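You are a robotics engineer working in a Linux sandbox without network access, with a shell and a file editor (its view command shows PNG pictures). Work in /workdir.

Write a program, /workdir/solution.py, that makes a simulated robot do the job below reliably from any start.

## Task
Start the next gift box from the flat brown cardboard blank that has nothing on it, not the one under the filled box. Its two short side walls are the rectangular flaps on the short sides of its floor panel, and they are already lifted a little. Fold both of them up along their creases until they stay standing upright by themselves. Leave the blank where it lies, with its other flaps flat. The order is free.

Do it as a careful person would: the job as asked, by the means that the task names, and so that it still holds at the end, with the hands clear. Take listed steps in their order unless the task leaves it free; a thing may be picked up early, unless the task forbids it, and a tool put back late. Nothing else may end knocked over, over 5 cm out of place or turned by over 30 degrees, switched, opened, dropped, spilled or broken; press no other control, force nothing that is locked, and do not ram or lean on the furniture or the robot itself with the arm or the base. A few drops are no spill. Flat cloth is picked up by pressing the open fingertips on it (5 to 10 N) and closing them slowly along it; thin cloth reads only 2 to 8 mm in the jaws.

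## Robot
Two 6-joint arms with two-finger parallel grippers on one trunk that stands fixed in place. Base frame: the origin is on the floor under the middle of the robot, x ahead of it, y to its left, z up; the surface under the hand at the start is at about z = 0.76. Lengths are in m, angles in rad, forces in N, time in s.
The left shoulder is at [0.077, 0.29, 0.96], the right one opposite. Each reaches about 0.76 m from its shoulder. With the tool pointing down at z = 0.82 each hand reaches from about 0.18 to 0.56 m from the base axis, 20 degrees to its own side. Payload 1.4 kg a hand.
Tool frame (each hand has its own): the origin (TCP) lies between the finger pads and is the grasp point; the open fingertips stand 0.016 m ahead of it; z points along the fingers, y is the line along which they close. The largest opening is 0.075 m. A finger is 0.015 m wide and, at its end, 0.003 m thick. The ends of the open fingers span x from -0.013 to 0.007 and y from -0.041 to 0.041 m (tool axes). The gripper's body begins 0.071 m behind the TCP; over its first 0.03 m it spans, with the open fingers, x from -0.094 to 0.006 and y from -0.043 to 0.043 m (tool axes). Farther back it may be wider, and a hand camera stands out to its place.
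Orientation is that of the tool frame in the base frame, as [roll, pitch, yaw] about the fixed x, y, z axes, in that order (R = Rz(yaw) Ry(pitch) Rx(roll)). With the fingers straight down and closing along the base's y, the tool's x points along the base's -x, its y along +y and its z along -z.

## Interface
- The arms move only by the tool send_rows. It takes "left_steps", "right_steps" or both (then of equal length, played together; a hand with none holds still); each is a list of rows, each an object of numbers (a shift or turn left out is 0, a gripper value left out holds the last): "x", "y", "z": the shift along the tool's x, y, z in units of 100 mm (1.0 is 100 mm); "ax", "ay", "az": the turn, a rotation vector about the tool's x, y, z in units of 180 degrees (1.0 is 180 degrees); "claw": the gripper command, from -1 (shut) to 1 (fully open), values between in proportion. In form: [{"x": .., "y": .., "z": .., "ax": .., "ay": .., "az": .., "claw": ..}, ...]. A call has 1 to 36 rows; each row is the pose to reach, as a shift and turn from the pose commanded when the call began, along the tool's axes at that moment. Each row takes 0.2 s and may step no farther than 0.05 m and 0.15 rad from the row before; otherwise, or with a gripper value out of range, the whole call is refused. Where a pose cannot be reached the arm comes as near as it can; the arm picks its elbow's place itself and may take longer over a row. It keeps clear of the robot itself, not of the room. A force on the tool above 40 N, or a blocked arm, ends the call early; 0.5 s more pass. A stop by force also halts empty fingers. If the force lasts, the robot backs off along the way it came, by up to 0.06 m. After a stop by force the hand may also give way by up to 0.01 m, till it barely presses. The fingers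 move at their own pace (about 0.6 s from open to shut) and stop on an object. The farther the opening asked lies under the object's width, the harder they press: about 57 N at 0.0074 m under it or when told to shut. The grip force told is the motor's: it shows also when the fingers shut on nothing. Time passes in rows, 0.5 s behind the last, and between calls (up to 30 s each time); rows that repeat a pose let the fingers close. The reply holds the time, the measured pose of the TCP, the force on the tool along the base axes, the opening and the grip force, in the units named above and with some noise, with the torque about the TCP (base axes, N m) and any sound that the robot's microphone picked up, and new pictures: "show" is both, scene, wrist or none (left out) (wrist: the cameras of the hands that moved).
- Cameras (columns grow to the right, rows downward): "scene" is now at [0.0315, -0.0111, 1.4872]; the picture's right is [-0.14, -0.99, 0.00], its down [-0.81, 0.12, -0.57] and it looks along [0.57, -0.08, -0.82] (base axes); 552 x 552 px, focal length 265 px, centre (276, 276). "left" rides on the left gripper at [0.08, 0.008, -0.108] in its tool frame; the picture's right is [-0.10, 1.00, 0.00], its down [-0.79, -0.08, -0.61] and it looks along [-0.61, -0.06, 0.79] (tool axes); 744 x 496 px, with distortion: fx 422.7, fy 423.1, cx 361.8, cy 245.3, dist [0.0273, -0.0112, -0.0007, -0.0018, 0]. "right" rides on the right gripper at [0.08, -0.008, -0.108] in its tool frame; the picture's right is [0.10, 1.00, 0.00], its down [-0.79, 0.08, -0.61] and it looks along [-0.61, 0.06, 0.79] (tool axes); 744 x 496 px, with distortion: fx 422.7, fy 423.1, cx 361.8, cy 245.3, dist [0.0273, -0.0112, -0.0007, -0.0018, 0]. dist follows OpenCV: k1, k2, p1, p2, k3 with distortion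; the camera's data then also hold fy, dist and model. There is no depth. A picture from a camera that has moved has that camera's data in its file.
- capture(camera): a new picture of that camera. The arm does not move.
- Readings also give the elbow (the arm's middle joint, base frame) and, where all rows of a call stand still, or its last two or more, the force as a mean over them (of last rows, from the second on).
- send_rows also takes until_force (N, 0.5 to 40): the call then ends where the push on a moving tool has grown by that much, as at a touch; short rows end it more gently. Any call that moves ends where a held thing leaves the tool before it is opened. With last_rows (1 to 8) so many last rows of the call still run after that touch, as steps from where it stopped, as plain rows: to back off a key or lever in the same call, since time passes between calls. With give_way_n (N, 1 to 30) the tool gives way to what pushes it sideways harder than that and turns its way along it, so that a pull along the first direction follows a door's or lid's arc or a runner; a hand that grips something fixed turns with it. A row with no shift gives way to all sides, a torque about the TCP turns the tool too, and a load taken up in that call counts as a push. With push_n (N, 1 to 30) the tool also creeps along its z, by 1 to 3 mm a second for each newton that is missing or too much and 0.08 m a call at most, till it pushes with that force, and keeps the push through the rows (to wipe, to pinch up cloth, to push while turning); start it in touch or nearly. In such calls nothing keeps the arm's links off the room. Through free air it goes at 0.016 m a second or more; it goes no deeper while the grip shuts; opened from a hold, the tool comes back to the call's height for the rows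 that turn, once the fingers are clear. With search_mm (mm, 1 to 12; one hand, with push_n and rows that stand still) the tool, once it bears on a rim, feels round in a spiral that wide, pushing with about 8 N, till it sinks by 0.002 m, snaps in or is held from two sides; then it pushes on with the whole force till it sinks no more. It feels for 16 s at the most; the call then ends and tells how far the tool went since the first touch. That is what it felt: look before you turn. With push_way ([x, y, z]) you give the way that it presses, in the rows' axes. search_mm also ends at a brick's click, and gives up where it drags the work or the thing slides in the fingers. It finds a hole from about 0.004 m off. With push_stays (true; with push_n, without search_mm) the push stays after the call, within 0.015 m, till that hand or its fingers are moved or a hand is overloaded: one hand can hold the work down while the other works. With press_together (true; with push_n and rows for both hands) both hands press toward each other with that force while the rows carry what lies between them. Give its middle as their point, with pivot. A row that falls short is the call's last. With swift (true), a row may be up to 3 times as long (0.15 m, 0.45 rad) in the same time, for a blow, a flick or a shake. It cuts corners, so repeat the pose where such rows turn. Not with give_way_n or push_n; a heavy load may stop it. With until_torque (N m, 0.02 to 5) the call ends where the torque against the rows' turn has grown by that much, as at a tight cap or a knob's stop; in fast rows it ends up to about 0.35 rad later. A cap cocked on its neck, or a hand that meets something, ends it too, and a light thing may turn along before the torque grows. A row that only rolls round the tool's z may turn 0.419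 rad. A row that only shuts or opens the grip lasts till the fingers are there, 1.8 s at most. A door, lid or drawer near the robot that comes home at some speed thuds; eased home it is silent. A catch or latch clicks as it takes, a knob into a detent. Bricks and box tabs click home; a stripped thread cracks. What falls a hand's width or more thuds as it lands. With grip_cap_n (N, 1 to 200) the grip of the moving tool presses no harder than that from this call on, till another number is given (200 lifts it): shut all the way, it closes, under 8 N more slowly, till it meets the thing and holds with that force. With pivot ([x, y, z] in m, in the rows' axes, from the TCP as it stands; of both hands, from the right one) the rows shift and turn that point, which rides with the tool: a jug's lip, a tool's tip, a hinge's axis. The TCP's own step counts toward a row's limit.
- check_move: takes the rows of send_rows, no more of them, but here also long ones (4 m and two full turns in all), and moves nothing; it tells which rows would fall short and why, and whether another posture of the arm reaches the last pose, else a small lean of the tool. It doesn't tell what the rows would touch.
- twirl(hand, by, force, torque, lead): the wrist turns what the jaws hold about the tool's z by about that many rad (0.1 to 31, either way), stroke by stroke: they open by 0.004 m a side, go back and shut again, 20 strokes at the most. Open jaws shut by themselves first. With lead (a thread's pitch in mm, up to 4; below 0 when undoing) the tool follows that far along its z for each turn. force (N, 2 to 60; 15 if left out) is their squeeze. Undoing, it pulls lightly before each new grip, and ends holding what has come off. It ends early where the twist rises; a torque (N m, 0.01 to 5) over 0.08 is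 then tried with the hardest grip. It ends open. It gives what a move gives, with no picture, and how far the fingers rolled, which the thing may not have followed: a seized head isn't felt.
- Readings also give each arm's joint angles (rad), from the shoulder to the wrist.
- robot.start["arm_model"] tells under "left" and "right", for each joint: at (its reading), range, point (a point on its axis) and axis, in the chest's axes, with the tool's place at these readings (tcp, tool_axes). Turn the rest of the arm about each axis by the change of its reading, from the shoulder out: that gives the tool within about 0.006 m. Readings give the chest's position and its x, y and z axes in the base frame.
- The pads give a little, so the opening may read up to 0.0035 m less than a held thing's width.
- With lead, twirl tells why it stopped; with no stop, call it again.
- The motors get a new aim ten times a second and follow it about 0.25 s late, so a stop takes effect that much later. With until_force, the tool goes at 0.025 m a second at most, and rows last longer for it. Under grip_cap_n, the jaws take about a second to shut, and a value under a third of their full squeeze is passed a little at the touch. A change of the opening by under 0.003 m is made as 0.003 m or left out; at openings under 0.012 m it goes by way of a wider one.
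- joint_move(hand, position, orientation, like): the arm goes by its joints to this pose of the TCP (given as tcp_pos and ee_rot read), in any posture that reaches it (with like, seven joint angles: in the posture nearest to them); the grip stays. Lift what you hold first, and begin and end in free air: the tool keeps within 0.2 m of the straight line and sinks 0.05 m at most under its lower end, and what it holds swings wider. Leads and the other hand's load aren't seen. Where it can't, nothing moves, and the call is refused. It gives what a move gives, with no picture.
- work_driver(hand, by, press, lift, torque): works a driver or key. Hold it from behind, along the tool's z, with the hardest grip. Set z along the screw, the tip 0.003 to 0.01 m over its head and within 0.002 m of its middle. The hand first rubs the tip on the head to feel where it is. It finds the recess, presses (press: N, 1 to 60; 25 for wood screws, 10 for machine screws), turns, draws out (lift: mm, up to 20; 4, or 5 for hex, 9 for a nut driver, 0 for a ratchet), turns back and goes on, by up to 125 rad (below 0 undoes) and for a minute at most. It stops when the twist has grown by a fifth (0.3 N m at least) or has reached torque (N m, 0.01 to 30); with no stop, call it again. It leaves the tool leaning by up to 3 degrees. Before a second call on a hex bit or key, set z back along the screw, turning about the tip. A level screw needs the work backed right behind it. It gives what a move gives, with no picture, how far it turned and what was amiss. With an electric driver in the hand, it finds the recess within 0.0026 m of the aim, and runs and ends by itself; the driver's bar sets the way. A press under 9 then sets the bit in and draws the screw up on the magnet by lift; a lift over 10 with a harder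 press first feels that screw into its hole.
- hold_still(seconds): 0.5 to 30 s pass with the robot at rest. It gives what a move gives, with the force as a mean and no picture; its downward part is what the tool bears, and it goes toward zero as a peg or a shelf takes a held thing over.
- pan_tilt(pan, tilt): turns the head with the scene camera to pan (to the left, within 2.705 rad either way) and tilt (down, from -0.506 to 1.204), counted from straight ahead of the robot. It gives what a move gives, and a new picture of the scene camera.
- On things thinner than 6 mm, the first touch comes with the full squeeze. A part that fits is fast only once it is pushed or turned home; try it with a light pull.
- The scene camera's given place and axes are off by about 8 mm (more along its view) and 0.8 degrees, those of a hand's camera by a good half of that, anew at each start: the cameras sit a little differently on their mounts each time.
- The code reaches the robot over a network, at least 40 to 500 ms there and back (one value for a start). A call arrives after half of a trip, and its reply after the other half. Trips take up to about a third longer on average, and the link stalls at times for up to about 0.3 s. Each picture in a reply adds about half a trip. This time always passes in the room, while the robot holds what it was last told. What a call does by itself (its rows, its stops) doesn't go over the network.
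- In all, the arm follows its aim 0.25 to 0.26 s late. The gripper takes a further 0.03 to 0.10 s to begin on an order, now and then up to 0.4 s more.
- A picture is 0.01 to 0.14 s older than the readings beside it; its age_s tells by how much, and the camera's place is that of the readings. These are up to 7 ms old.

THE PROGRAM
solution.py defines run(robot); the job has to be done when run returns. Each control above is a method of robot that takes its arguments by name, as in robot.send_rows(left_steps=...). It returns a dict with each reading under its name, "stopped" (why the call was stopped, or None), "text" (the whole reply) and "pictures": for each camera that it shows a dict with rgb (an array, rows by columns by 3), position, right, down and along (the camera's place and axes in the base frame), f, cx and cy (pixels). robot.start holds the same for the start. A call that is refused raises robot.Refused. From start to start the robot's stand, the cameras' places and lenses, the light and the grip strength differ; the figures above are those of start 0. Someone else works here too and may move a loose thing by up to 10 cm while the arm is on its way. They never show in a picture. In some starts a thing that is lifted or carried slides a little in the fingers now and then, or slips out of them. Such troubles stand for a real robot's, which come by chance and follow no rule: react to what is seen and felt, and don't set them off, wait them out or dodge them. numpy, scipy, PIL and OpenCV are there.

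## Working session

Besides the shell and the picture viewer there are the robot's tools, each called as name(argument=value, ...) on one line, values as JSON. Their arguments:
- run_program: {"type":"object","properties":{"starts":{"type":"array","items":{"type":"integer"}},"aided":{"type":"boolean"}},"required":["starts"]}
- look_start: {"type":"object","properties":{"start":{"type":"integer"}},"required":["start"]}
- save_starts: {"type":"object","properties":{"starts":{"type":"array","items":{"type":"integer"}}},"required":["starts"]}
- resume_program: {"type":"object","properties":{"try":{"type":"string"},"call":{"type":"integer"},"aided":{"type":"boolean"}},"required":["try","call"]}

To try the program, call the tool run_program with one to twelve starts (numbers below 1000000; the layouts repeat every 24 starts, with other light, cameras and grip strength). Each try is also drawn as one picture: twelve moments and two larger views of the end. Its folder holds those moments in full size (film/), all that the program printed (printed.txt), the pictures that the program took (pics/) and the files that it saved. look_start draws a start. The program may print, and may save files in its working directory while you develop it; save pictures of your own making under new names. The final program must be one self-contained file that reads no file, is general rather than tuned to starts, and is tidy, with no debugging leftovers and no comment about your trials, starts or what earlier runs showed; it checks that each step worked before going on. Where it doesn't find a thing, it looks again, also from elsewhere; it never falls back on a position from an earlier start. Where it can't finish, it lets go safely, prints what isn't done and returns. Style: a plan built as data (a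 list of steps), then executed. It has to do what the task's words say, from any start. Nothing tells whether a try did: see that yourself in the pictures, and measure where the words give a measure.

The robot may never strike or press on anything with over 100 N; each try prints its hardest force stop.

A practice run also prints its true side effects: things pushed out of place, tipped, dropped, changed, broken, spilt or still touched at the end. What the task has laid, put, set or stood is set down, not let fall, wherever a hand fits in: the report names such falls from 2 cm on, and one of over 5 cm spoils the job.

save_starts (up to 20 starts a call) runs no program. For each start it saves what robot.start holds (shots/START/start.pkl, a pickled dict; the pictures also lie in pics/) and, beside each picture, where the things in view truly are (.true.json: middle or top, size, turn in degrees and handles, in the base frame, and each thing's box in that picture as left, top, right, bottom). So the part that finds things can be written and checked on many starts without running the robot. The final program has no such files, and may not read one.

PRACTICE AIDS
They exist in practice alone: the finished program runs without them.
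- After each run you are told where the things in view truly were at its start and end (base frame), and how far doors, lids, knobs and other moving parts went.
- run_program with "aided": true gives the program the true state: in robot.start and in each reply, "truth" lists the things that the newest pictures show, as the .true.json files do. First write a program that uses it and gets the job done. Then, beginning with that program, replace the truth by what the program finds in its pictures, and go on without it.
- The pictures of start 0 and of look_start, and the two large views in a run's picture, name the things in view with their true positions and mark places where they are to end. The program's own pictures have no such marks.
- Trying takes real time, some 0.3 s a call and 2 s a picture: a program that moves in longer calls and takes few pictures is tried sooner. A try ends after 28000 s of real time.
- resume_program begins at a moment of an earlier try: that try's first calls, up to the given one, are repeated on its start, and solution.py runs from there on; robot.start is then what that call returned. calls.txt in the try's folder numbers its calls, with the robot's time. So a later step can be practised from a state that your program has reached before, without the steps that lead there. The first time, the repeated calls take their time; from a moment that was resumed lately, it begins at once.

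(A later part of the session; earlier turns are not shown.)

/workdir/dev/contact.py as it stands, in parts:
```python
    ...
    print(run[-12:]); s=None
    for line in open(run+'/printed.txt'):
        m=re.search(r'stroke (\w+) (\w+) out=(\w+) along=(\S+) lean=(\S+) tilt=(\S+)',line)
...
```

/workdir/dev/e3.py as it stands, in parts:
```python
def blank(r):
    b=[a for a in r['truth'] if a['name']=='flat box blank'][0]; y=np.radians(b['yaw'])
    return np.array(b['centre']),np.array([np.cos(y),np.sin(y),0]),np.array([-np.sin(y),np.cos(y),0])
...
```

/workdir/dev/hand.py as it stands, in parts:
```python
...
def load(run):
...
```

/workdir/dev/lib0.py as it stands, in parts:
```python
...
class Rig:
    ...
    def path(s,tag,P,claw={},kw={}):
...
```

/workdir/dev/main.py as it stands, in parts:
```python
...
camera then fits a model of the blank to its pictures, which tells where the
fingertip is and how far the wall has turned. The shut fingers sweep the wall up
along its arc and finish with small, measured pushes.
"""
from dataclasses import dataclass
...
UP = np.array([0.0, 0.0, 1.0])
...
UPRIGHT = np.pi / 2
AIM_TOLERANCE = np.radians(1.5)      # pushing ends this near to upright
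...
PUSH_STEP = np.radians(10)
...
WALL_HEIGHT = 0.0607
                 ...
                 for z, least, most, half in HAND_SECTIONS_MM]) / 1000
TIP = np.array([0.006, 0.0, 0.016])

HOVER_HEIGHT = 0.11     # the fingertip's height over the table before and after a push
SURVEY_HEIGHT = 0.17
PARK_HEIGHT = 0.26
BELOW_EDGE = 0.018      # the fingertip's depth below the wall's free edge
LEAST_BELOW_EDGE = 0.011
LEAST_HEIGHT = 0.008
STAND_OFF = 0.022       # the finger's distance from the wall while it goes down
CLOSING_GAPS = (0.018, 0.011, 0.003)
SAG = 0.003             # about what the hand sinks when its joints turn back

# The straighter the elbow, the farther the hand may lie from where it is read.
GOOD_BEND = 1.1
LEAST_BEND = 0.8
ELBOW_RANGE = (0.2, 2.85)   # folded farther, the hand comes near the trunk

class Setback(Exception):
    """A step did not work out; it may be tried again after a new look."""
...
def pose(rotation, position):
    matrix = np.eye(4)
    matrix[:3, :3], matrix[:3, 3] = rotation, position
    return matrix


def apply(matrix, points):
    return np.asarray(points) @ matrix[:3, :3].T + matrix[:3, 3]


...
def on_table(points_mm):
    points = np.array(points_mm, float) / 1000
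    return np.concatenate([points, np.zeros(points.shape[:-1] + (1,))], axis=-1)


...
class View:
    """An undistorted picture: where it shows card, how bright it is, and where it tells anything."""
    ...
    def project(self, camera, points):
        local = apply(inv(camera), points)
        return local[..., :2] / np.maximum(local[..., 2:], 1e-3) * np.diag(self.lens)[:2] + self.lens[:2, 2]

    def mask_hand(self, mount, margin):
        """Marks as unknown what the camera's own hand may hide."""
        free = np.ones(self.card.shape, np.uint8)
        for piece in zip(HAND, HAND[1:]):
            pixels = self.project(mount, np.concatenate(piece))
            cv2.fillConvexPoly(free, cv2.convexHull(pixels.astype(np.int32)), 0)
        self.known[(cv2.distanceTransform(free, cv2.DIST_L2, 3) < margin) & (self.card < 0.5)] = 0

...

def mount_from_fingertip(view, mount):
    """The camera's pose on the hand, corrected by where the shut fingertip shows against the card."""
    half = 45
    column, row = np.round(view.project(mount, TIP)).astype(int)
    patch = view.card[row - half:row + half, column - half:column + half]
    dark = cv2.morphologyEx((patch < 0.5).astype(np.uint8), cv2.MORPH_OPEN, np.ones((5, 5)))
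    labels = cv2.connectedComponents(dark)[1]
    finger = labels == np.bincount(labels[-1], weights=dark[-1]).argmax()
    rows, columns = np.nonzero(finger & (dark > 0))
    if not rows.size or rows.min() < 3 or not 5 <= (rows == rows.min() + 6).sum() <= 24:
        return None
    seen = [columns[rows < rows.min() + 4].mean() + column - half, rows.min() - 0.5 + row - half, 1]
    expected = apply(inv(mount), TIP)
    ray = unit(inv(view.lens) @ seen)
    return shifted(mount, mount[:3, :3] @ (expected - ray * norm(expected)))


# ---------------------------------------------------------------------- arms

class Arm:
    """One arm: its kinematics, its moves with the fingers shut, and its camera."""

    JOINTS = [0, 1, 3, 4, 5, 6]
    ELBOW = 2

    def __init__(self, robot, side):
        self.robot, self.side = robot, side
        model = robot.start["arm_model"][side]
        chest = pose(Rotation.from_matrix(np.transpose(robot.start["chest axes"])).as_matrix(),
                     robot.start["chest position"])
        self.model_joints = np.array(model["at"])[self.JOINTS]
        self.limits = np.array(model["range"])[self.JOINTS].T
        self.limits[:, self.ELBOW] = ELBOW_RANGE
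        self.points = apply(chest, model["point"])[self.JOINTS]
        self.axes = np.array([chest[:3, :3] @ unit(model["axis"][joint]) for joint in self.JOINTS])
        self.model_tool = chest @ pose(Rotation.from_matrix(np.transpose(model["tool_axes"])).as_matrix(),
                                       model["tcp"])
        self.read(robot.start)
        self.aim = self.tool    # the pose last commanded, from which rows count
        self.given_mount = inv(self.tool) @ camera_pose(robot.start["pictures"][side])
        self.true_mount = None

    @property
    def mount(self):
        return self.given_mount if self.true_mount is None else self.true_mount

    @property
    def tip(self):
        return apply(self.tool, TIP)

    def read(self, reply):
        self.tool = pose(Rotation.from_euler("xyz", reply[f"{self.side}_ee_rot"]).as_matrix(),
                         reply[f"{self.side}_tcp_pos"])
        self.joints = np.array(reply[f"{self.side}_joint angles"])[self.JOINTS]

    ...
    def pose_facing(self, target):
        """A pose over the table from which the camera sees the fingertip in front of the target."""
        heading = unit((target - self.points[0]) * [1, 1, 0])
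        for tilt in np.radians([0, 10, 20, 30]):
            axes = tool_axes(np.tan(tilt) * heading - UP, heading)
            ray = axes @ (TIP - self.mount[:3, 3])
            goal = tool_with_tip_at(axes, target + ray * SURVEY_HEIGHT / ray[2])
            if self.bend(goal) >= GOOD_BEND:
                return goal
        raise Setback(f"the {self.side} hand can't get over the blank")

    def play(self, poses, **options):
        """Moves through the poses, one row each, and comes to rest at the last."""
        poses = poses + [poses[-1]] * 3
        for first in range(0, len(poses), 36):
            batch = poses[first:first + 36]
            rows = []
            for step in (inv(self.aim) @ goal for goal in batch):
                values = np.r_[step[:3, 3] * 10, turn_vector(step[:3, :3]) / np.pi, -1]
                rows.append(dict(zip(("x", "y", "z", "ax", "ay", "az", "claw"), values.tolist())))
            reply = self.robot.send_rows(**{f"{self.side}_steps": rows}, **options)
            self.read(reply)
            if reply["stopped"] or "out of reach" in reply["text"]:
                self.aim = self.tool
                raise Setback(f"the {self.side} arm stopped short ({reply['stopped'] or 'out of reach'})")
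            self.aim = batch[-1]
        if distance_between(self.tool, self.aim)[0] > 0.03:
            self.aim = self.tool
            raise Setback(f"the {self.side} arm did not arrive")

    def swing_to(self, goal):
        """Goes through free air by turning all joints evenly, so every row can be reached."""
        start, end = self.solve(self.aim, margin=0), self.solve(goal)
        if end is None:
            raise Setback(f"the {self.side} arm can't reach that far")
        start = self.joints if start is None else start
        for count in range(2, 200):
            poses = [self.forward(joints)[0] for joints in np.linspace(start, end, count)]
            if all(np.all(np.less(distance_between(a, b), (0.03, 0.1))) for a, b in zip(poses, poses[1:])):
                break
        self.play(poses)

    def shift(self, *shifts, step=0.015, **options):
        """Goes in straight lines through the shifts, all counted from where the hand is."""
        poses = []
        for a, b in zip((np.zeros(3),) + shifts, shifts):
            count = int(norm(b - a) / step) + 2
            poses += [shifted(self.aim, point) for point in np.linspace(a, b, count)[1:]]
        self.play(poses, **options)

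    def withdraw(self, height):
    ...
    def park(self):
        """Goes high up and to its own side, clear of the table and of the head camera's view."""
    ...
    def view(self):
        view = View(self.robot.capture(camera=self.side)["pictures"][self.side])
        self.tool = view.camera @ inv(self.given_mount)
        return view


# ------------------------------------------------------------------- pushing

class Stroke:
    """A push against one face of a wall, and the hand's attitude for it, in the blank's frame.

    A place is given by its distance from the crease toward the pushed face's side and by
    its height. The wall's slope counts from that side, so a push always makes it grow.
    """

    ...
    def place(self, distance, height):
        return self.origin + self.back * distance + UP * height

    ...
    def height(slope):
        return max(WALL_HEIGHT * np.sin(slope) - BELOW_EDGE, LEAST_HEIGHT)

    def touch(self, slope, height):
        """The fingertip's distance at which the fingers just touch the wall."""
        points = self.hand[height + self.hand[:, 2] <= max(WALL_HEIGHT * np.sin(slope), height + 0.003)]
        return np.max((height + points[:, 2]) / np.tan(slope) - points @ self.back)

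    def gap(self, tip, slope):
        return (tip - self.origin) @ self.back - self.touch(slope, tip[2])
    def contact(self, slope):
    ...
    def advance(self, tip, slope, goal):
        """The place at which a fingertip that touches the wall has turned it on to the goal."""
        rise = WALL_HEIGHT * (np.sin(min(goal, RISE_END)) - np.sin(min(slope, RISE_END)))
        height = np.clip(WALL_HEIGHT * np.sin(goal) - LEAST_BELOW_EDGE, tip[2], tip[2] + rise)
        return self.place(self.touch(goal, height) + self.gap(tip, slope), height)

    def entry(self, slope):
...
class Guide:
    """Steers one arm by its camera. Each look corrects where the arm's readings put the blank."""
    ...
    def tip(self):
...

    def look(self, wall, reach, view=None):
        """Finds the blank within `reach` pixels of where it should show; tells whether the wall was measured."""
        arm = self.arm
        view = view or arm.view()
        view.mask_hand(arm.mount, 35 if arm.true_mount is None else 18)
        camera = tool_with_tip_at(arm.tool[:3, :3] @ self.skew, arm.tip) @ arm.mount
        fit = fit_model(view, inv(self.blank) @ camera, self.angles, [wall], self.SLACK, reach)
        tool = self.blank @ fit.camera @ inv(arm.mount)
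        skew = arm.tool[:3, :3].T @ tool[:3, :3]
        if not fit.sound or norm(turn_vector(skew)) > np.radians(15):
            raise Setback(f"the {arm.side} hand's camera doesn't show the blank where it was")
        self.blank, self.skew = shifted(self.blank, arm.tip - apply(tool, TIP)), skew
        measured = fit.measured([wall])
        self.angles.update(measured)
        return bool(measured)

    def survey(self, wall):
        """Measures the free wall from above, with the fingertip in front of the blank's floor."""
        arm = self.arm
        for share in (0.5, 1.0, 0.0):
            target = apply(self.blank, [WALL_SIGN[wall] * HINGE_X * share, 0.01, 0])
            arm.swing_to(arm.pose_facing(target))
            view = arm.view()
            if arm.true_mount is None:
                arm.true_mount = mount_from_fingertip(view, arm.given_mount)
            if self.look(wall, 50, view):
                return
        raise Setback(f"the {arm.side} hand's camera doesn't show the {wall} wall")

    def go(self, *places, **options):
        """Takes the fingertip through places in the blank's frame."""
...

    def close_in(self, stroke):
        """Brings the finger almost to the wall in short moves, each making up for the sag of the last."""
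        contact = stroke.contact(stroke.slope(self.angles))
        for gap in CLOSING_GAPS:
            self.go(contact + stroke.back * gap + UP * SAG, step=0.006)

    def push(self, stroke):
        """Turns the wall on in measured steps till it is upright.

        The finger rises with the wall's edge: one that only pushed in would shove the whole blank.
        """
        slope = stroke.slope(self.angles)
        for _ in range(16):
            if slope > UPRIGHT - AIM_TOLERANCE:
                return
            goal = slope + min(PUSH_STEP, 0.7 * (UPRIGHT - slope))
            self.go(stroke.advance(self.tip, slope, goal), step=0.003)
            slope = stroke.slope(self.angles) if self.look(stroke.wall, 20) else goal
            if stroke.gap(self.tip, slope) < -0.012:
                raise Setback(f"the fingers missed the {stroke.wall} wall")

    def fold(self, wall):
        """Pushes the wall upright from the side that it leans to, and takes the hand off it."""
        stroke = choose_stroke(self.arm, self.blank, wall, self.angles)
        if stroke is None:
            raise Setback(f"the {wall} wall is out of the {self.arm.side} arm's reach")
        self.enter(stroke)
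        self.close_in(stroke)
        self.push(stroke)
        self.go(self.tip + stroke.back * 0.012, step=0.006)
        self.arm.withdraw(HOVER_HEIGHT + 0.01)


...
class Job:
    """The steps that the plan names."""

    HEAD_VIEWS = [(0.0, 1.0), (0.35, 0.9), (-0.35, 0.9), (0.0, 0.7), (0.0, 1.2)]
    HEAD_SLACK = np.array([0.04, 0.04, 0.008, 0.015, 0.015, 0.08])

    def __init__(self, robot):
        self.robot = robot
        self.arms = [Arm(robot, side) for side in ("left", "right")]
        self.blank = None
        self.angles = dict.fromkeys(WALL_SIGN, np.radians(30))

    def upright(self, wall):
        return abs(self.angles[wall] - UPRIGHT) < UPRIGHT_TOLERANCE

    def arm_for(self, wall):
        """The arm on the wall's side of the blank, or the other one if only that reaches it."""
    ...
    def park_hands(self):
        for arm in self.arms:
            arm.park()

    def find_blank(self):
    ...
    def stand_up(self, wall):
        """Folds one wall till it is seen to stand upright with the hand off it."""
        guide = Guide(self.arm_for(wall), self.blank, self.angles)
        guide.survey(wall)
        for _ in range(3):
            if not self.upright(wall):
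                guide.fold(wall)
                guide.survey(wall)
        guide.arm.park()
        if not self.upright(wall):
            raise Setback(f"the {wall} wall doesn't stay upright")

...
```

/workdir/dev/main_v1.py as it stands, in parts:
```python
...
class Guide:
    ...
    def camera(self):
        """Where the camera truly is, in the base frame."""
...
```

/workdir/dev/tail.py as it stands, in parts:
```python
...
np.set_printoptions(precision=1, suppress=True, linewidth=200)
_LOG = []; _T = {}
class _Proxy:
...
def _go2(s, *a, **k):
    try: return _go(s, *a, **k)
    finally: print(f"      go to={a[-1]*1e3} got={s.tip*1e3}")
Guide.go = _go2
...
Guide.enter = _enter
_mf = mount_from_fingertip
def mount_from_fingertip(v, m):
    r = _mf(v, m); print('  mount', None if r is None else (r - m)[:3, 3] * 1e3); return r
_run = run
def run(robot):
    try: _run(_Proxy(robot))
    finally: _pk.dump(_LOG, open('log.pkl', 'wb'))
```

```bash
cd /workdir; python - <<'E'
import re
s=open('dev/main.py').read()
def rep(a,b,n=1):
    global s
    assert s.count(a)==n,(s.count(a),a)
    s=s.replace(a,b)
rep('''fingertip is and how far the wall has turned. The shut fingers sweep the wall up
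along its arc and finish with small, measured pushes.
''','''fingertip is and how far the wall has turned. The shut fingers get under the wall
and push it up along its arc in small steps, with a look after each.
''')
rep('''TIP = np.array([0.006, 0.0, 0.016])
''','''TIP = np.array([0.006, 0.0, 0.016])
TIP_THICKNESS = 0.0034
SHUT, PARTED = -1, -0.2
''')
rep('''BELOW_EDGE = 0.018      # the fingertip's depth below the wall's free edge
LEAST_BELOW_EDGE = 0.011
LEAST_HEIGHT = 0.008
STAND_OFF = 0.022       # the finger's distance from the wall while it goes down
CLOSING_GAPS = (0.018, 0.011, 0.003)
SAG = 0.003             # about what the hand sinks when its joints turn back
''','''LEAST_HEIGHT = 0.008
ENTRY_DEPTH = 0.018     # the fingertip's depth below the wall's free edge as it goes in,
PUSH_DEPTH = 0.015      # as it pushes,
LEAST_DEPTH = 0.007     # and at which it may jam on the edge or slip over it
STAND_OFF = 0.022       # the finger's distance from the wall while it goes down
FIRST_GAP = 0.003       # and when it begins to rise
TOUCHING_GAP = 0.001    # a gap measured up to this may be none at all
SAG = 0.004             # about what the hand sinks when its joints turn back
''')
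a=s.index('def mount_from_fingertip'); b=s.index('# ---------------------------------------------------------------------- arms')
s=s[:a]+'''def fingertip_ray(view, mount, expected):
    """The way from the camera to a fingertip near the expected place; None unless it shows against card."""
    half = 45
    column, row = np.round(view.project(mount, expected)).astype(int)
    patch = view.card[row - half:row + half, column - half:column + half]
    dark = cv2.morphologyEx((patch < 0.5).astype(np.uint8), cv2.MORPH_OPEN, np.ones((5, 5)))
    labels = cv2.connectedComponents(dark)[1]
    finger = labels == np.bincount(labels[-1], weights=dark[-1]).argmax()
    rows, columns = np.nonzero(finger & (dark > 0))
    if not rows.size or rows.min() < 3 or not 5 <= (rows == rows.min() + 6).sum() <= 20:
        return None
    seen = [columns[rows < rows.min() + 4].mean() + column - half, rows.min() - 0.5 + row - half, 1]
    return mount[:3, :3] @ inv(view.lens) @ seen


def mount_from_fingertips(view, mount, opening):
    """The camera's pose on the hand, corrected by where the parted fingertips show and how far apart."""
    span = np.array([0, opening + TIP_THICKNESS, 0])
    first, second = (fingertip_ray(view, mount, TIP + span * share) for share in (-0.5, 0.5))
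    if first is None or second is None:
        return None
    lengths = np.linalg.lstsq(np.column_stack([-first, second]), span, rcond=None)[0]
    first, second = first * lengths[0], second * lengths[1]
    position = TIP - (first + second) / 2
    if norm(second - first - span) > 0.003 or norm(position - mount[:3, 3]) > 0.03:
        return None
    return pose(mount[:3, :3], position)


'''+s[b:]
rep('''    """One arm: its kinematics, its moves with the fingers shut, and its camera."""''','''    """One arm: its kinematics, its moves and its camera."""''')
rep('''        self.true_mount = None

    @property
    def mount(self):
        return self.given_mount if self.true_mount is None else self.true_mount
''','''        self.mount = None       # the camera's true pose on the hand, once it is measured
''')
rep('''[self.JOINTS]

    def forward''','''[self.JOINTS]
        self.opening = reply[f"{self.side}_finger_gap"]

    def forward''')
rep("ray = axes @ (TIP - self.mount[:3, 3])","ray = axes @ (TIP - self.given_mount[:3, 3])")
rep("def play(self, poses, **options):","def play(self, poses, claw=SHUT, **options):")
rep("/ np.pi, -1]","/ np.pi, claw]")
rep("def swing_to(self, goal):","def swing_to(self, goal, **options):")
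rep("        self.play(poses)\n","        self.play(poses, **options)\n")
rep('''        self.tool = view.camera @ inv(self.given_mount)
        return view
''','''        self.tool = view.camera @ inv(self.given_mount)
        return view

    def measure_mount(self, backdrops):
        """Finds where the camera truly sits, by a look at the fingertips in front of one of the backdrops."""
        for backdrop in backdrops:
            self.swing_to(self.pose_facing(backdrop), claw=PARTED)
            self.mount = mount_from_fingertips(self.view(), self.given_mount, self.opening)
            if self.mount is not None:
                return
        raise Setback(f"the {self.side} hand's fingertips don't show against the blank")
''')
rep("np.sin(slope) - BELOW_EDGE, LEAST_HEIGHT)","np.sin(slope) - ENTRY_DEPTH, LEAST_HEIGHT)")
rep('''        """The place at which a fingertip that touches the wall has turned it on to the goal."""''','''        """The place at which a fingertip that is at the wall has turned it on to the goal."""''')
rep('''np.sin(goal) - LEAST_BELOW_EDGE, tip[2], tip[2] + rise)
        return self.place(self.touch(goal, height) + self.gap(tip, slope), height)
''','''np.sin(goal) - PUSH_DEPTH, tip[2], tip[2] + rise)
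        return self.place(self.touch(goal, height) + min(self.gap(tip, slope), TOUCHING_GAP), height)

    def engaged(self, tip, slope):
        """Whether the fingertip is on the pushed side of the wall and well below its edge."""
        return self.gap(tip, slope) > -0.008 and WALL_HEIGHT * np.sin(slope) - tip[2] > LEAST_DEPTH
''')
rep("def look(self, wall, reach, view=None):","def look(self, wall, reach):")
rep('''        view = view or arm.view()
        view.mask_hand(arm.mount, 35 if arm.true_mount is None else 18)
''','''        view = arm.view()
        view.mask_hand(arm.mount)
''')
rep('''def mask_hand(self, mount, margin):
        """Marks as unknown what the camera's own hand may hide."""''','''def mask_hand(self, mount, margin=18):
        """Marks as unknown what the camera's own shut hand may hide."""''')
rep('''            view = arm.view()
            if arm.true_mount is None:
                arm.true_mount = mount_from_fingertip(view, arm.given_mount)
            if self.look(wall, 50, view):
''','''            if self.look(wall, 50):
''')
rep('''"""Measures the free wall from above, with the fingertip in front of the blank's floor."""''','''"""Measures the free wall from above."""''')
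a=s.index('    def close_in'); b=s.index('    def fold(self')
s=s[:a]+'''    def push(self, stroke):
        """Turns the wall on in measured steps till it is upright, or the finger needs a new start.

        The finger rises with the wall's edge: one that only pushed in would shove the whole blank.
        """
        slope = stroke.slope(self.angles)
        self.go(stroke.contact(slope) + stroke.back * FIRST_GAP + UP * SAG, step=0.006)
        for _ in range(16):
            if self.look(stroke.wall, 20):
                slope = stroke.slope(self.angles)
            if slope > UPRIGHT - AIM_TOLERANCE or not stroke.engaged(self.tip, slope):
                return
            goal = slope + min(PUSH_STEP, 0.7 * (UPRIGHT - slope))
            self.go(stroke.advance(self.tip, slope, goal), step=0.003)
            slope = goal

'''+s[b:]
rep("        self.close_in(stroke)\n","")
rep('''        guide = Guide(self.arm_for(wall), self.blank, self.angles)
        guide.survey(wall)
        for _ in range(3):''','''        arm = self.arm_for(wall)
        if arm.mount is None:
            arm.measure_mount(apply(self.blank, self.BACKDROPS))
        guide = Guide(arm, self.blank, self.angles)
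        guide.survey(wall)
        for _ in range(4):''')
rep("        guide.arm.park()\n","        arm.park()\n")
rep('''    HEAD_SLACK = np.array([0.04, 0.04, 0.008, 0.015, 0.015, 0.08])
''','''    HEAD_SLACK = np.array([0.04, 0.04, 0.008, 0.015, 0.015, 0.08])
    BACKDROPS = on_table([(0, 10), (0, 60), (0, -40), (0, 130)])
''')
open('dev/main.py','w').write(s)
t=open('dev/tail.py').read()
t=t.replace('''_mf = mount_from_fingertip
def mount_from_fingertip(v, m):
    r = _mf(v, m); print('  mount', None if r is None else (r - m)[:3, 3] * 1e3); return r''','''_mf = mount_from_fingertips
def mount_from_fingertips(v, m, o):
    r = _mf(v, m, o); print('  mount', None if r is None else (r - m)[:3, 3] * 1e3); return r''')
t=t.replace('''print(f"      go to={a[-1]*1e3} got={s.tip*1e3}")''','''_GO.append(f"{len(_LOG)} go to={a[-1]*1e3} got={s.tip*1e3}")''').replace("_LOG = [];","_LOG = []; _GO = [];")
t=t.replace("finally: _pk.dump(_LOG, open('log.pkl', 'wb'))","finally: _pk.dump(_LOG, open('log.pkl', 'wb')); open('go.txt', 'w').write('\\n'.join(_GO))")
# keep the long log out of the reply
t=t.replace("_LOG = []; _GO","_F = []\nimport builtins as _bi, io as _io\n_BUF = _io.StringIO()\ndef print(*a, **k):\n    _bi.print(*a, **k, file=_BUF)\n    if not str(a[0]).startswith(' '): _bi.print(*a, **k)\n_LOG = []; _GO")
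t=t.replace("open('go.txt', 'w')","open('full.txt', 'w').write(_BUF.getvalue()); open('go.txt', 'w')")
open('dev/tail.py','w').write(t)
c=open('dev/contact.py').read().replace("printed.txt","full.txt")
open('dev/contact.py','w').write(c)
E
cat > dev/slot2.py <<'E'
import sys,pickle; sys.path.insert(0,'/workdir/dev')
import numpy as np, main as M
from numpy.linalg import norm
for s in (22,9,6,3,1,0):
    for o in pickle.load(open(f'/workdir/runs/016_start{s}/slot.pkl','rb')):
        if o['claw']!=-0.2: continue
        m=M.mount_from_fingertips(M.View(o['pic']),o['mount'],o['gap'])
        print(s,o['side'],None if m is None else (np.round((m-o['mount'])[:3,3]*1e3,1), round((norm(M.TIP-m[:3,3])-norm(M.TIP-o['mount'][:3,3]))*1e3,1)))
E
python dev/slot2.py; cat dev/main.py dev/tail.py > solution.py; python -c "import solution"
```

```text
22 left (array([16.2, -0. , -2.4]), np.float64(10.8))
22 right (array([-6.4, -4.1, -1.3]), np.float64(-1.8))
9 left (array([ 2.1, -0.2, -8.9]), np.float64(8.7))
9 right (array([-1.4, -3.8,  3.7]), np.float64(-3.6))
6 left (array([ 2.6,  2.6, -1.2]), np.float64(2.5))
6 right (array([-0.7, -0.9,  3.9]), np.float64(-3.7))
3 left (array([-3. , -1.2,  4.3]), np.float64(-5.3))
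3 right (array([ 0.1,  0.4, -0.8]), np.float64(0.7))
1 left (array([-4.3, -3.7,  0.7]), np.float64(-2.9))
1 right (array([-4.1, -1.4,  1.2]), np.float64(-3.0))
0 left (array([-9.8,  5. ,  8.4]), np.float64(-11.8))
0 right (array([ 2.3, -1.7,  2.9]), np.float64(-1.2))
```

run_program(starts=[0,22,9,3], aided=true)

```text
start 0: the program ran to its end; ended at 115 s after 75 calls; force stops 0; side effects: none; picture: runs/017_start0/film.png
truly, at the start (base frame, m): lower blank left wall middle [0.42, 0.061, 0.776], turned to 30.0 degrees (shut 90.0, open 0.0); lower blank right wall middle [0.584, -0.103, 0.776], turned to 30.0 degrees (shut 90.0, open 0.0); lower blank left front tab middle [0.347, -0.011, 0.761], turned to 0.0 degrees (shut 90.0, open 0.0); lower blank left back tab middle [0.487, 0.135, 0.761], turned to 0.0 degrees (shut 90.0, open 0.0); lower blank front wall middle [0.432, -0.091, 0.761], turned to 0.0 degrees (shut 90.0, open 0.0); gift with a red bow middle [0.391, 0.401, 0.859], turned -44.0 degrees; lower blank right front tab middle [0.513, -0.176, 0.761], turned to -0.0 degrees (shut 90.0, open 0.0); maroon gift middle [0.39, 0.403, 0.792], turned -45.0 degrees; flat box blank middle [0.502, -0.021, 0.761], turned -45.0 degrees; lower blank left lid wing middle [0.559, 0.191, 0.761], turned to 0.0 degrees (shut 90.0, open 0.0); lower blank back wall middle [0.572, 0.049, 0.761], turned to 0.0 degrees (shut 90.0, open 0.0); lower blank lid middle [0.642, 0.119, 0.761], turned to -0.0 degrees (shut 90.0, open 0.0); lower blank right back tab middle [0.658, -0.036, 0.761], turned to 0.0 degrees (shut 90.0, open 0.0); lower blank tuck flap middle [0.698, 0.176, 0.761], turned to -0.0 degrees (shut 90.0, open 0.0)
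truly, at the end (base frame, m): lower blank left wall middle [0.438, 0.041, 0.791], turned to 89.3 degrees (shut 90.0, open 0.0); lower blank right wall middle [0.565, -0.086, 0.791], turned to 89.5 degrees (shut 90.0, open 0.0); gift with a red bow middle [0.391, 0.401, 0.859], turned -44.0 degrees; maroon gift middle [0.39, 0.403, 0.792], turned -45.0 degrees; lower blank right front tab middle [0.512, -0.178, 0.761], turned to 0.0 degrees (shut 90.0, open 0.0); lower blank front wall middle [0.431, -0.093, 0.761], turned to 0.0 degrees (shut 90.0, open 0.0); lower blank left back tab middle [0.487, 0.134, 0.761], turned to 0.0 degrees (shut 90.0, open 0.0); gift with a pink bow middle [0.529, 0.536, 0.859], turned -46.0 degrees; lower blank left lid wing middle [0.559, 0.19, 0.761], turned to 0.0 degrees (shut 90.0, open 0.0); lower blank left front tab middle [0.347, -0.012, 0.761], turned to 0.0 degrees (shut 90.0, open 0.0); flat box blank middle [0.502, -0.022, 0.761], turned -45.0 degrees; tape dispenser middle [0.423, 0.657, 0.805], turned -52.0 degrees
truly, parts that move: lower blank left wall turns from 90 (shut) to 0 (open) degrees: 30 at the start, 29.8 to 89.3 on the way, 89.3 at the end; lower blank right wall turns from 90 (shut) to 0 (open) degrees: 30 at the start, 30 to 89.5 on the way, 89.5 at the end; lower blank left front tab turns from 90 (shut) to 0 (open) degrees: 0 at the start, 0 to 0 on the way, 0 at the end; lower blank left back tab turns from 90 (shut) to 0 (open) degrees: 0 at the start, 0 to 0 on the way, 0 at the end; lower blank front wall turns from 90 (shut) to 0 (open) degrees: 0 at the start, 0 to 0 on the way, 0 at the end; lower blank right front tab turns from 90 (shut) to 0 (open) degrees: -0 at the start, -0 to -0 on the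 way, 0 at the end; lower blank left lid wing turns from 90 (shut) to 0 (open) degrees: 0 at the start, 0 to 0 on the way, 0 at the end; lower blank back wall turns from 90 (shut) to 0 (open) degrees: 0 at the start, 0 to 0 on the way, 0 at the end
Both side walls stand upright.

start 22: the program ran to its end; ended at 111 s after 76 calls; force stops 0; side effects: none; picture: runs/017_start22/film.png
truly, at the start (base frame, m): lower blank left wall middle [0.385, 0.096, 0.776], turned to 30.0 degrees (shut 90.0, open 0.0); lower blank right wall middle [0.548, -0.067, 0.776], turned to 30.0 degrees (shut 90.0, open 0.0); lower blank front wall middle [0.396, -0.056, 0.761], turned to 0.0 degrees (shut 90.0, open 0.0); lower blank right front tab middle [0.477, -0.141, 0.761], turned to -0.0 degrees (shut 90.0, open 0.0); lower blank left back tab middle [0.452, 0.17, 0.761], turned to 0.0 degrees (shut 90.0, open 0.0); lower blank left front tab middle [0.311, 0.025, 0.761], turned to 0.0 degrees (shut 90.0, open 0.0); flat box blank middle [0.467, 0.014, 0.761], turned -45.0 degrees; gift with a red bow middle [0.356, 0.436, 0.859], turned -44.0 degrees; lower blank left lid wing middle [0.524, 0.226, 0.761], turned to 0.0 degrees (shut 90.0, open 0.0); maroon gift middle [0.355, 0.438, 0.792], turned -45.0 degrees; lower blank back wall middle [0.537, 0.085, 0.761], turned to 0.0 degrees (shut 90.0, open 0.0); lower blank right back tab middle [0.623, -0.001, 0.761], turned to 0.0 degrees (shut 90.0, open 0.0); lower blank lid middle [0.607, 0.154, 0.761], turned to -0.0 degrees (shut 90.0, open 0.0); lower blank tuck flap middle [0.663, 0.211, 0.761], turned to -0.0 degrees (shut 90.0, open 0.0); lower blank right lid wing middle [0.679, 0.071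, 0.761], turned to 0.0 degrees (shut 90.0, open 0.0); gift with a pink bow middle [0.494, 0.571, 0.859], turned -46.0 degrees
truly, at the end (base frame, m): lower blank left wall middle [0.404, 0.075, 0.791], turned to 90.7 degrees (shut 90.0, open 0.0); lower blank right wall middle [0.531, -0.051, 0.791], turned to 91.1 degrees (shut 90.0, open 0.0); gift with a red bow middle [0.356, 0.436, 0.859], turned -44.0 degrees; maroon gift middle [0.355, 0.438, 0.792], turned -45.0 degrees; lower blank left back tab middle [0.453, 0.168, 0.761], turned to 0.0 degrees (shut 90.0, open 0.0); lower blank left lid wing middle [0.524, 0.225, 0.761], turned to 0.0 degrees (shut 90.0, open 0.0); lower blank right front tab middle [0.479, -0.143, 0.761], turned to 0.0 degrees (shut 90.0, open 0.0); lower blank front wall middle [0.398, -0.058, 0.761], turned to 0.0 degrees (shut 90.0, open 0.0); gift with a pink bow middle [0.494, 0.571, 0.859], turned -46.0 degrees; lower blank left front tab middle [0.313, 0.022, 0.761], turned to 0.0 degrees (shut 90.0, open 0.0); lower blank back wall middle [0.538, 0.083, 0.761], turned to 0.0 degrees (shut 90.0, open 0.0); flat box blank middle [0.468, 0.012, 0.761], turned -45.0 degrees; lower blank lid middle [0.607, 0.153, 0.761], turned to -0.0 degrees (shut 90.0, open 0.0)
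truly, parts that move: lower blank left wall turns from 90 (shut) to 0 (open) degrees: 30 at the start, 29.9 to 90.7 on the way, 90.7 at the end; lower blank right wall turns from 90 (shut) to 0 (open) degrees: 30 at the start, 30 to 91.1 on the way, 91.1 at the end; lower blank front wall turns from 90 (shut) to 0 (open) degrees: 0 at the start, 0 to 0 on the way, 0 at the end; lower blank right front tab turns from 90 (shut) to 0 (open) degrees: -0 at the start, -0 to -0 on the way, 0 at the end; lower blank left back tab turns from 90 (shut) to 0 (open) degrees: 0 at the start, 0 to 0 on the way, 0 at the end; lower blank left front tab turns from 90 (shut) to 0 (open) degrees: 0 at the start, 0 to 0 on the way, 0 at the end; lower blank left lid wing turns from 90 (shut) to 0 (open) degrees: 0 at the start, 0 to 0 on the way, 0 at the end; lower blank back wall turns from 90 (shut) to 0 (open) degrees: 0 at the start, 0 to 0 on the way, 0 at the end
Both side walls stand upright.

start 9: the program ran to its end; ended at 112 s after 74 calls; force stops 0; side effects: none; picture: runs/017_start9/film.png
truly, at the start (base frame, m): lower blank left wall middle [0.35, 0.131, 0.776], turned to 30.0 degrees (shut 90.0, open 0.0); lower blank right wall middle [0.513, -0.032, 0.776], turned to 30.0 degrees (shut 90.0, open 0.0); lower blank left back tab middle [0.417, 0.206, 0.761], turned to 0.0 degrees (shut 90.0, open 0.0); lower blank front wall middle [0.361, -0.021, 0.761], turned to 0.0 degrees (shut 90.0, open 0.0); lower blank left front tab middle [0.276, 0.06, 0.761], turned to 0.0 degrees (shut 90.0, open 0.0); flat box blank middle [0.431, 0.05, 0.761], turned -45.0 degrees; lower blank back wall middle [0.502, 0.12, 0.761], turned to 0.0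 degrees (shut 90.0, open 0.0); lower blank left lid wing middle [0.488, 0.262, 0.761], turned to 0.0 degrees (shut 90.0, open 0.0); lower blank right front tab middle [0.442, -0.106, 0.761], turned to -0.0 degrees (shut 90.0, open 0.0); lower blank lid middle [0.571, 0.19, 0.761], turned to -0.0 degrees (shut 90.0, open 0.0); lower blank right back tab middle [0.588, 0.035, 0.761], turned to 0.0 degrees (shut 90.0, open 0.0); gift with a red bow middle [0.32, 0.472, 0.859], turned -44.0 degrees; lower blank tuck flap middle [0.628, 0.246, 0.761], turned to -0.0 degrees (shut 90.0, open 0.0); lower blank right lid wing middle [0.643, 0.107, 0.761], turned to 0.0 degrees (shut 90.0, open 0.0); maroon gift middle [0.319, 0.474, 0.792], turned -45.0 degrees
truly, at the end (base frame, m): lower blank left wall middle [0.369, 0.112, 0.791], turned to 90.0 degrees (shut 90.0, open 0.0); lower blank right wall middle [0.496, -0.015, 0.791], turned to 90.2 degrees (shut 90.0, open 0.0); gift with a red bow middle [0.32, 0.472, 0.859], turned -44.0 degrees; maroon gift middle [0.319, 0.474, 0.792], turned -45.0 degrees; lower blank left back tab middle [0.418, 0.205, 0.761], turned to 0.0 degrees (shut 90.0, open 0.0); lower blank left lid wing middle [0.49, 0.261, 0.761], turned to 0.0 degrees (shut 90.0, open 0.0); lower blank right front tab middle [0.443, -0.107, 0.761], turned to 0.0 degrees (shut 90.0, open 0.0); lower blank left front tab middle [0.277, 0.059, 0.761], turned to 0.0 degrees (shut 90.0, open 0.0); lower blank back wall middle [0.503, 0.119, 0.761], turned to 0.0 degrees (shut 90.0, open 0.0); gift with a pink bow middle [0.458, 0.607, 0.859], turned -46.0 degrees; flat box blank middle [0.433, 0.049, 0.761], turned -45.0 degrees; lower blank front wall middle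 [0.362, -0.022, 0.761], turned to 0.0 degrees (shut 90.0, open 0.0); lower blank lid middle [0.573, 0.189, 0.761], turned to -0.0 degrees (shut 90.0, open 0.0); lower blank tuck flap middle [0.629, 0.245, 0.761], turned to 0.0 degrees (shut 90.0, open 0.0)
truly, parts that move: lower blank left wall turns from 90 (shut) to 0 (open) degrees: 30 at the start, 29.9 to 90 on the way, 90 at the end; lower blank right wall turns from 90 (shut) to 0 (open) degrees: 30 at the start, 30 to 90.2 on the way, 90.2 at the end; lower blank left back tab turns from 90 (shut) to 0 (open) degrees: 0 at the start, 0 to 0 on the way, 0 at the end; lower blank front wall turns from 90 (shut) to 0 (open) degrees: 0 at the start, 0 to 0.1 on the way, 0 at the end; lower blank left front tab turns from 90 (shut) to 0 (open) degrees: 0 at the start, 0 to 0 on the way, 0 at the end; lower blank back wall turns from 90 (shut) to 0 (open) degrees: 0 at the start, 0 to 0 on the way, 0 at the end; lower blank left lid wing turns from 90 (shut) to 0 (open) degrees: 0 at the start, 0 to 0 on the way, 0 at the end; lower blank right front tab turns from 90 (shut) to 0 (open) degrees: -0 at the start, -0 to -0 on the way, 0 at the end
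Both side walls stand upright.

start 3: the program ran to its end; ended at 115 s after 77 calls; force stops 0; side effects: none; picture: runs/017_start3/film.png
truly, at the start (base frame, m): lower blank left wall middle [0.42, 0.061, 0.776], turned to 30.0 degrees (shut 90.0, open 0.0); lower blank right wall middle [0.584, -0.103, 0.776], turned to 30.0 degrees (shut 90.0, open 0.0); gift with a red bow middle [0.391, 0.401, 0.859], turned -44.0 degrees; piece of tape middle [0.379, 0.623, 0.836], turned -52.0 degrees; maroon gift middle [0.39, 0.403, 0.792], turned -45.0 degrees; gift with a pink bow middle [0.529, 0.536, 0.859], turned -46.0 degrees; tape dispenser middle [0.423, 0.657, 0.805], turned -52.0 degrees; tape roll middle [0.453, 0.68, 0.838], turned to -0.0 degrees (shut 0.0, open 360.0); gift with a pink knot middle [0.527, 0.537, 0.792], turned -44.0 degrees; upper blank right wall middle [0.275, 0.715, 0.761], turned to 0.0 degrees (shut 90.0, open 0.0); stray paper strip middle [0.418, 0.745, 0.76], its own corners [[0.433, 0.775, 0.76], [0.399, 0.717, 0.76], [0.403, 0.715, 0.76], [0.438, 0.773, 0.76]], 100% lying open; lower blank front wall middle [0.432, -0.091, 0.761], turned to 0.0 degrees (shut 90.0, open 0.0); lower blank left front tab middle [0.347, -0.011, 0.761], turned to 0.0 degrees (shut 90.0, open 0.0); upper blank right back tab middle [0.347, 0.784, 0.761], turned to 0.0 degrees (shut 90.0, open 0.0); handful of shredded paper middle [0.254, 0.806, 0.8], turned -45.0 degrees; handful of shredded paper middle [0.536, 0.741, 0.78], turned -47.0 degrees
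truly, at the end (base frame, m): lower blank left wall middle [0.44, 0.042, 0.791], turned to 90.1 degrees (shut 90.0, open 0.0); lower blank right wall middle [0.566, -0.085, 0.791], turned to 89.7 degrees (shut 90.0, open 0.0); gift with a red bow middle [0.391, 0.401, 0.859], turned -44.0 degrees; maroon gift middle [0.39, 0.403, 0.792], turned -45.0 degrees; lower blank right front tab middle [0.513, -0.177, 0.761], turned to 0.0 degrees (shut 90.0, open 0.0); lower blank front wall middle [0.432, -0.092, 0.761], turned to 0.0 degrees (shut 90.0, open 0.0); lower blank left back tab middle [0.489, 0.135, 0.761], turned to 0.1 degrees (shut 90.0, open 0.0); gift with a pink bow middle [0.529, 0.536, 0.859], turned -46.0 degrees; lower blank left lid wing middle [0.561, 0.19, 0.761], turned to 0.0 degrees (shut 90.0, open 0.0); lower blank left front tab middle [0.348, -0.01, 0.761], turned to 0.0 degrees (shut 90.0, open 0.0); flat box blank middle [0.503, -0.022, 0.761], turned -45.0 degrees; tape dispenser middle [0.423, 0.657, 0.805], turned -52.0 degrees
truly, parts that move: lower blank left wall turns from 90 (shut) to 0 (open) degrees: 30 at the start, 29.9 to 90.1 on the way, 90.1 at the end; lower blank right wall turns from 90 (shut) to 0 (open) degrees: 30 at the start, 30 to 89.7 on the way, 89.7 at the end; tape roll turns from 0 (shut) to 360 (open) degrees: -0 at the start, -0 to -0 on the way, -0 at the end; upper blank right wall turns from 90 (shut) to 0 (open) degrees: 0 at the start, 0 to 0 on the way, 0 at the end; lower blank front wall turns from 90 (shut) to 0 (open) degrees: 0 at the start, 0 to 0 on the way, 0 at the end; lower blank left front tab turns from 90 (shut) to 0 (open) degrees: 0 at the start, 0 to 0 on the way, 0 at the end;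 upper blank right back tab turns from 90 (shut) to 0 (open) degrees: 0 at the start, 0 to 0 on the way, 0 at the end; lower blank right front tab turns from 90 (shut) to 0 (open) degrees: -0 at the start, -0 to -0 on the way, 0 at the end
Both side walls stand upright.
```

```bash
cd /workdir; cp dev/main.py dev/main_v6.py; python dev/contact.py 017 | grep -v "overlap=-" | cut -c1-100
```

```text
s/017_start0
   stroke right right out=True along=-0.04 lean=15 tilt=40
      ang= 30.0 d= 74.5 z= 12.6 overlap= 17.8 gap= 21.0 lagz= -4.7 slide= 0.0 elb=68
      ang= 30.0 d= 55.0 z=  2.6 overlap= 27.7 gap=  0.0 lagz=  7.8 slide= 0.0 elb=72
      ang= 33.5 d= 51.6 z= 12.4 overlap= 21.1 gap= -0.2 lagz=  6.9 slide= 0.0 elb=74
      ang= 40.9 d= 47.2 z= 20.9 overlap= 18.8 gap=  0.3 lagz=  6.9 slide= 1.4 elb=75
      ang= 47.4 d= 43.3 z= 28.4 overlap= 16.3 gap=  1.0 lagz=  6.6 slide= 3.6 elb=77
      ang= 57.5 d= 34.5 z= 34.9 overlap= 16.3 gap=  0.6 lagz=  7.0 slide= 5.0 elb=79
      ang= 67.4 d= 25.3 z= 37.3 overlap= 18.7 gap=  0.8 lagz=  6.5 slide= 5.0 elb=81
      ang= 76.8 d= 15.9 z= 37.2 overlap= 21.9 gap=  0.4 lagz=  6.4 slide= 5.0 elb=83
      ang= 86.2 d=  6.5 z= 37.0 overlap= 23.6 gap=  0.6 lagz=  6.8 slide= 5.0 elb=85
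      ang= 88.2 d=  4.5 z= 37.2 overlap= 23.5 gap=  0.3 lagz=  6.4 slide= 5.0 elb=86
      ang= 88.8 d=  4.1 z= 37.3 overlap= 23.4 gap=  0.3 lagz=  6.3 slide= 5.0 elb=86
      ang= 89.2 d=  3.9 z= 37.2 overlap= 23.5 gap=  0.3 lagz=  6.4 slide= 5.0 elb=86
   stroke left left out=True along=-0.02 lean=25 tilt=0
      ang= 29.8 d= 75.9 z= 11.7 overlap= 18.5 gap= 26.1 lagz= -0.8 slide= 0.0 elb=129
      ang= 30.0 d= 52.0 z= 16.1 overlap= 14.2 gap=  1.1 lagz= -1.8 slide= 1.0 elb=124
      ang= 35.8 d= 49.1 z= 21.5 overlap= 14.0 gap=  1.5 lagz=  0.2 slide= 2.8 elb=122
      ang= 43.7 d= 44.2 z= 28.0 overlap= 13.9 gap=  1.8 lagz=  0.3 slide= 5.0 elb=120
      ang= 54.7 d= 35.7 z= 35.5 overlap= 14.0 gap=  2.1 lagz= -1.8 slide= 5.7 elb=117
      ang= 64.7 d= 25.1 z= 39.2 overlap= 15.7 gap=  1.1 lagz= -2.0 slide= 5.7 elb=115
      ang= 74.2 d= 15.1 z= 39.1 overlap= 19.3 gap=  1.0 lagz= -2.0 slide= 5.7 elb=112
      ang= 82.2 d=  8.6 z= 39.1 overlap= 21.0 gap=  0.4 lagz= -2.0 slide= 5.7 elb=110
      ang= 89.3 d=  3.9 z= 39.1 overlap= 21.6 gap=  0.7 lagz= -2.1 slide= 5.7 elb=109
/017_start22
   stroke right right out=True along=-0.04 lean=25 tilt=40
      ang= 30.0 d= 74.3 z= 10.1 overlap= 20.2 gap= 24.2 lagz= -5.3 slide= 0.0 elb=70
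      ang= 30.0 d= 52.2 z=  3.4 overlap= 26.9 gap=  2.4 lagz=  6.4 slide= 0.0 elb=75
      ang= 32.2 d= 47.9 z= 12.2 overlap= 20.1 gap= -0.9 lagz=  5.8 slide= 0.0 elb=76
      ang= 40.0 d= 42.7 z= 19.4 overlap= 19.6 gap= -1.3 lagz=  6.5 slide= 1.4 elb=77
      ang= 49.0 d= 37.3 z= 28.0 overlap= 17.8 gap= -0.5 lagz=  6.0 slide= 2.2 elb=78
      ang= 58.5 d= 29.8 z= 34.2 overlap= 17.6 gap=  0.0 lagz=  5.7 slide= 2.2 elb=80
      ang= 68.4 d= 19.6 z= 36.0 overlap= 20.4 gap= -0.3 lagz=  6.1 slide= 2.8 elb=82
      ang= 77.4 d= 11.4 z= 35.8 overlap= 23.4 gap=  0.3 lagz=  6.4 slide= 2.8 elb=84
      ang= 86.6 d=  5.6 z= 36.0 overlap= 24.6 gap=  0.4 lagz=  5.9 slide= 2.8 elb=85
      ang= 88.0 d=  4.7 z= 36.1 overlap= 24.6 gap=  0.4 lagz=  6.3 slide= 2.8 elb=85
      ang= 91.0 d=  2.9 z= 36.1 overlap= 24.6 gap=  0.6 lagz=  5.9 slide= 2.8 elb=86
   stroke left left out=True along=-0.02 lean=25 tilt=0
      ang= 29.9 d= 74.0 z= 14.0 overlap= 16.3 gap= 23.7 lagz= -2.0 slide= 0.0 elb=140
      ang= 30.3 d= 51.9 z= 16.0 overlap= 14.6 gap=  1.4 lagz= -2.2 slide= 1.0 elb=136
      ang= 33.6 d= 50.4 z= 19.1 overlap= 14.5 gap=  1.5 lagz=  2.3 slide= 2.2 elb=134
      ang= 41.4 d= 45.7 z= 25.1 overlap= 15.0 gap=  2.0 lagz=  3.7 slide= 3.6 elb=132
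      ang= 51.9 d= 38.1 z= 33.3 overlap= 14.5 gap=  2.2 lagz=  2.5 slide= 5.0 elb=130
      ang= 65.7 d= 25.6 z= 42.9 overlap= 12.4 gap=  1.5 lagz= -2.0 slide= 5.0 elb=127
      ang= 74.1 d= 16.5 z= 43.1 overlap= 15.3 gap=  1.1 lagz= -2.1 slide= 5.0 elb=125
      ang= 84.5 d=  7.3 z= 44.4 overlap= 16.0 gap=  0.2 lagz= -3.5 slide= 5.0 elb=122
      ang= 87.9 d=  4.5 z= 43.5 overlap= 17.2 gap=  0.1 lagz= -2.7 slide= 5.0 elb=122
      ang= 90.6 d=  2.4 z= 43.3 overlap= 17.4 gap=  0.1 lagz= -2.3 slide= 5.0 elb=121
s/017_start3
   stroke right right out=True along=-0.04 lean=15 tilt=40
      ang= 30.0 d= 74.3 z= 13.1 overlap= 17.2 gap= 20.7 lagz= -4.6 slide= 0.0 elb=67
      ang= 30.0 d= 57.7 z=  4.5 overlap= 25.8 gap=  2.9 lagz=  6.1 slide= 0.0 elb=72
      ang= 33.4 d= 51.0 z= 11.6 overlap= 21.8 gap= -1.0 lagz=  7.5 slide= 0.0 elb=73
      ang= 41.3 d= 46.7 z= 19.9 overlap= 20.2 gap= -0.1 lagz=  7.3 slide= 1.4 elb=74
      ang= 48.2 d= 42.3 z= 27.0 overlap= 18.3 gap=  0.6 lagz=  7.6 slide= 2.8 elb=76
      ang= 57.2 d= 34.6 z= 34.1 overlap= 16.9 gap=  0.4 lagz=  6.8 slide= 4.2 elb=78
      ang= 68.2 d= 24.2 z= 36.9 overlap= 19.5 gap=  0.5 lagz=  6.7 slide= 5.0 elb=81
      ang= 76.0 d= 16.3 z= 37.1 overlap= 21.8 gap=  0.1 lagz=  6.6 slide= 5.0 elb=83
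      ang= 85.7 d=  6.4 z= 38.0 overlap= 22.5 gap=  0.2 lagz=  5.5 slide= 5.0 elb=85
      ang= 89.5 d=  3.9 z= 37.8 overlap= 22.9 gap=  0.5 lagz=  5.9 slide= 5.0 elb=86
   stroke left left out=True along=-0.02 lean=25 tilt=0
      ang= 29.9 d= 78.0 z=  7.9 overlap= 22.4 gap= 29.6 lagz=  0.8 slide= 0.0 elb=131
      ang= 29.9 d= 73.8 z= 10.7 overlap= 19.6 gap= 24.7 lagz=  2.5 slide= 0.0 elb=131
      ang= 30.9 d= 51.8 z= 19.2 overlap= 12.0 gap=  0.7 lagz= -1.2 slide= 1.4 elb=125
      ang= 36.0 d= 48.8 z= 23.2 overlap= 12.5 gap=  0.7 lagz=  0.1 slide= 3.6 elb=123
      ang= 43.8 d= 43.6 z= 29.0 overlap= 13.0 gap=  0.9 lagz= -0.6 slide= 5.0 elb=121
      ang= 54.7 d= 34.5 z= 34.3 overlap= 15.2 gap=  1.3 lagz= -1.4 slide= 6.4 elb=119
      ang= 64.8 d= 24.8 z= 38.1 overlap= 16.8 gap=  1.3 lagz= -1.1 slide= 6.4 elb=116
      ang= 74.9 d= 13.1 z= 37.6 overlap= 21.0 gap= -0.1 lagz= -0.6 slide= 6.4 elb=113
      ang= 83.8 d=  7.2 z= 38.2 overlap= 22.1 gap=  0.2 lagz= -1.1 slide= 6.4 elb=111
      ang= 87.9 d=  4.5 z= 38.3 overlap= 22.4 gap=  0.3 lagz= -1.2 slide= 6.4 elb=111
      ang= 89.0 d=  3.8 z= 38.3 overlap= 22.4 gap=  0.4 lagz= -1.2 slide= 6.4 elb=111
      ang= 90.1 d=  3.1 z= 38.4 overlap= 22.3 gap=  0.5 lagz= -1.3 slide= 6.4 elb=110
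s/017_start9
   stroke right right out=True along=-0.04 lean=25 tilt=35
      ang= 30.0 d= 73.4 z= 12.5 overlap= 17.8 gap= 23.2 lagz= -6.0 slide= 0.0 elb=76
      ang= 30.0 d= 52.5 z=  2.6 overlap= 27.7 gap=  3.2 lagz=  6.7 slide= 0.0 elb=79
      ang= 33.5 d= 47.3 z= 12.1 overlap= 21.4 gap= -0.4 lagz=  5.3 slide= 1.0 elb=79
      ang= 42.2 d= 42.2 z= 20.7 overlap= 20.1 gap=  0.2 lagz=  5.1 slide= 2.2 elb=81
      ang= 50.1 d= 36.9 z= 28.4 overlap= 18.2 gap=  0.3 lagz=  4.9 slide= 2.8 elb=83
      ang= 61.3 d= 27.5 z= 34.8 overlap= 18.4 gap=  0.7 lagz=  5.0 slide= 3.6 elb=84
      ang= 70.3 d= 18.1 z= 35.0 overlap= 22.1 gap=  0.7 lagz=  5.3 slide= 3.6 elb=86
      ang= 78.4 d= 10.8 z= 36.5 overlap= 23.0 gap=  0.2 lagz=  3.9 slide= 3.6 elb=87
      ang= 88.3 d=  4.4 z= 36.1 overlap= 24.6 gap=  0.4 lagz=  4.5 slide= 4.2 elb=88
      ang= 90.1 d=  3.3 z= 36.1 overlap= 24.6 gap=  0.4 lagz=  4.5 slide= 4.2 elb=88
   stroke left left out=True along=-0.02 lean=25 tilt=0
      ang= 29.9 d= 75.7 z= 11.9 overlap= 18.4 gap= 26.1 lagz= -1.6 slide= 0.0 elb=152
      ang= 29.9 d= 53.4 z= 16.0 overlap= 14.3 gap=  2.5 lagz= -1.8 slide= 0.0 elb=148
      ang= 32.9 d= 50.2 z= 19.7 overlap= 13.3 gap=  0.5 lagz=  2.0 slide= 1.4 elb=146
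      ang= 38.4 d= 47.1 z= 24.0 overlap= 13.7 gap=  1.0 lagz=  3.9 slide= 4.2 elb=144
      ang= 47.9 d= 40.4 z= 30.5 overlap= 14.5 gap=  1.4 lagz=  3.5 slide= 6.4 elb=142
      ang= 58.2 d= 31.5 z= 37.0 overlap= 14.6 gap=  1.2 lagz=  2.6 slide= 6.4 elb=140
      ang= 71.2 d= 18.6 z= 43.5 overlap= 14.0 gap=  0.4 lagz= -1.0 slide= 6.4 elb=137
      ang= 79.8 d= 11.0 z= 43.6 overlap= 16.1 gap=  0.2 lagz= -1.5 slide= 6.4 elb=136
      ang= 87.8 d=  4.9 z= 44.0 overlap= 16.7 gap=  0.4 lagz= -1.6 slide= 6.4 elb=134
      ang= 90.0 d=  3.3 z= 44.1 overlap= 16.6 gap=  0.6 lagz= -2.0 slide= 6.4 elb=134
```

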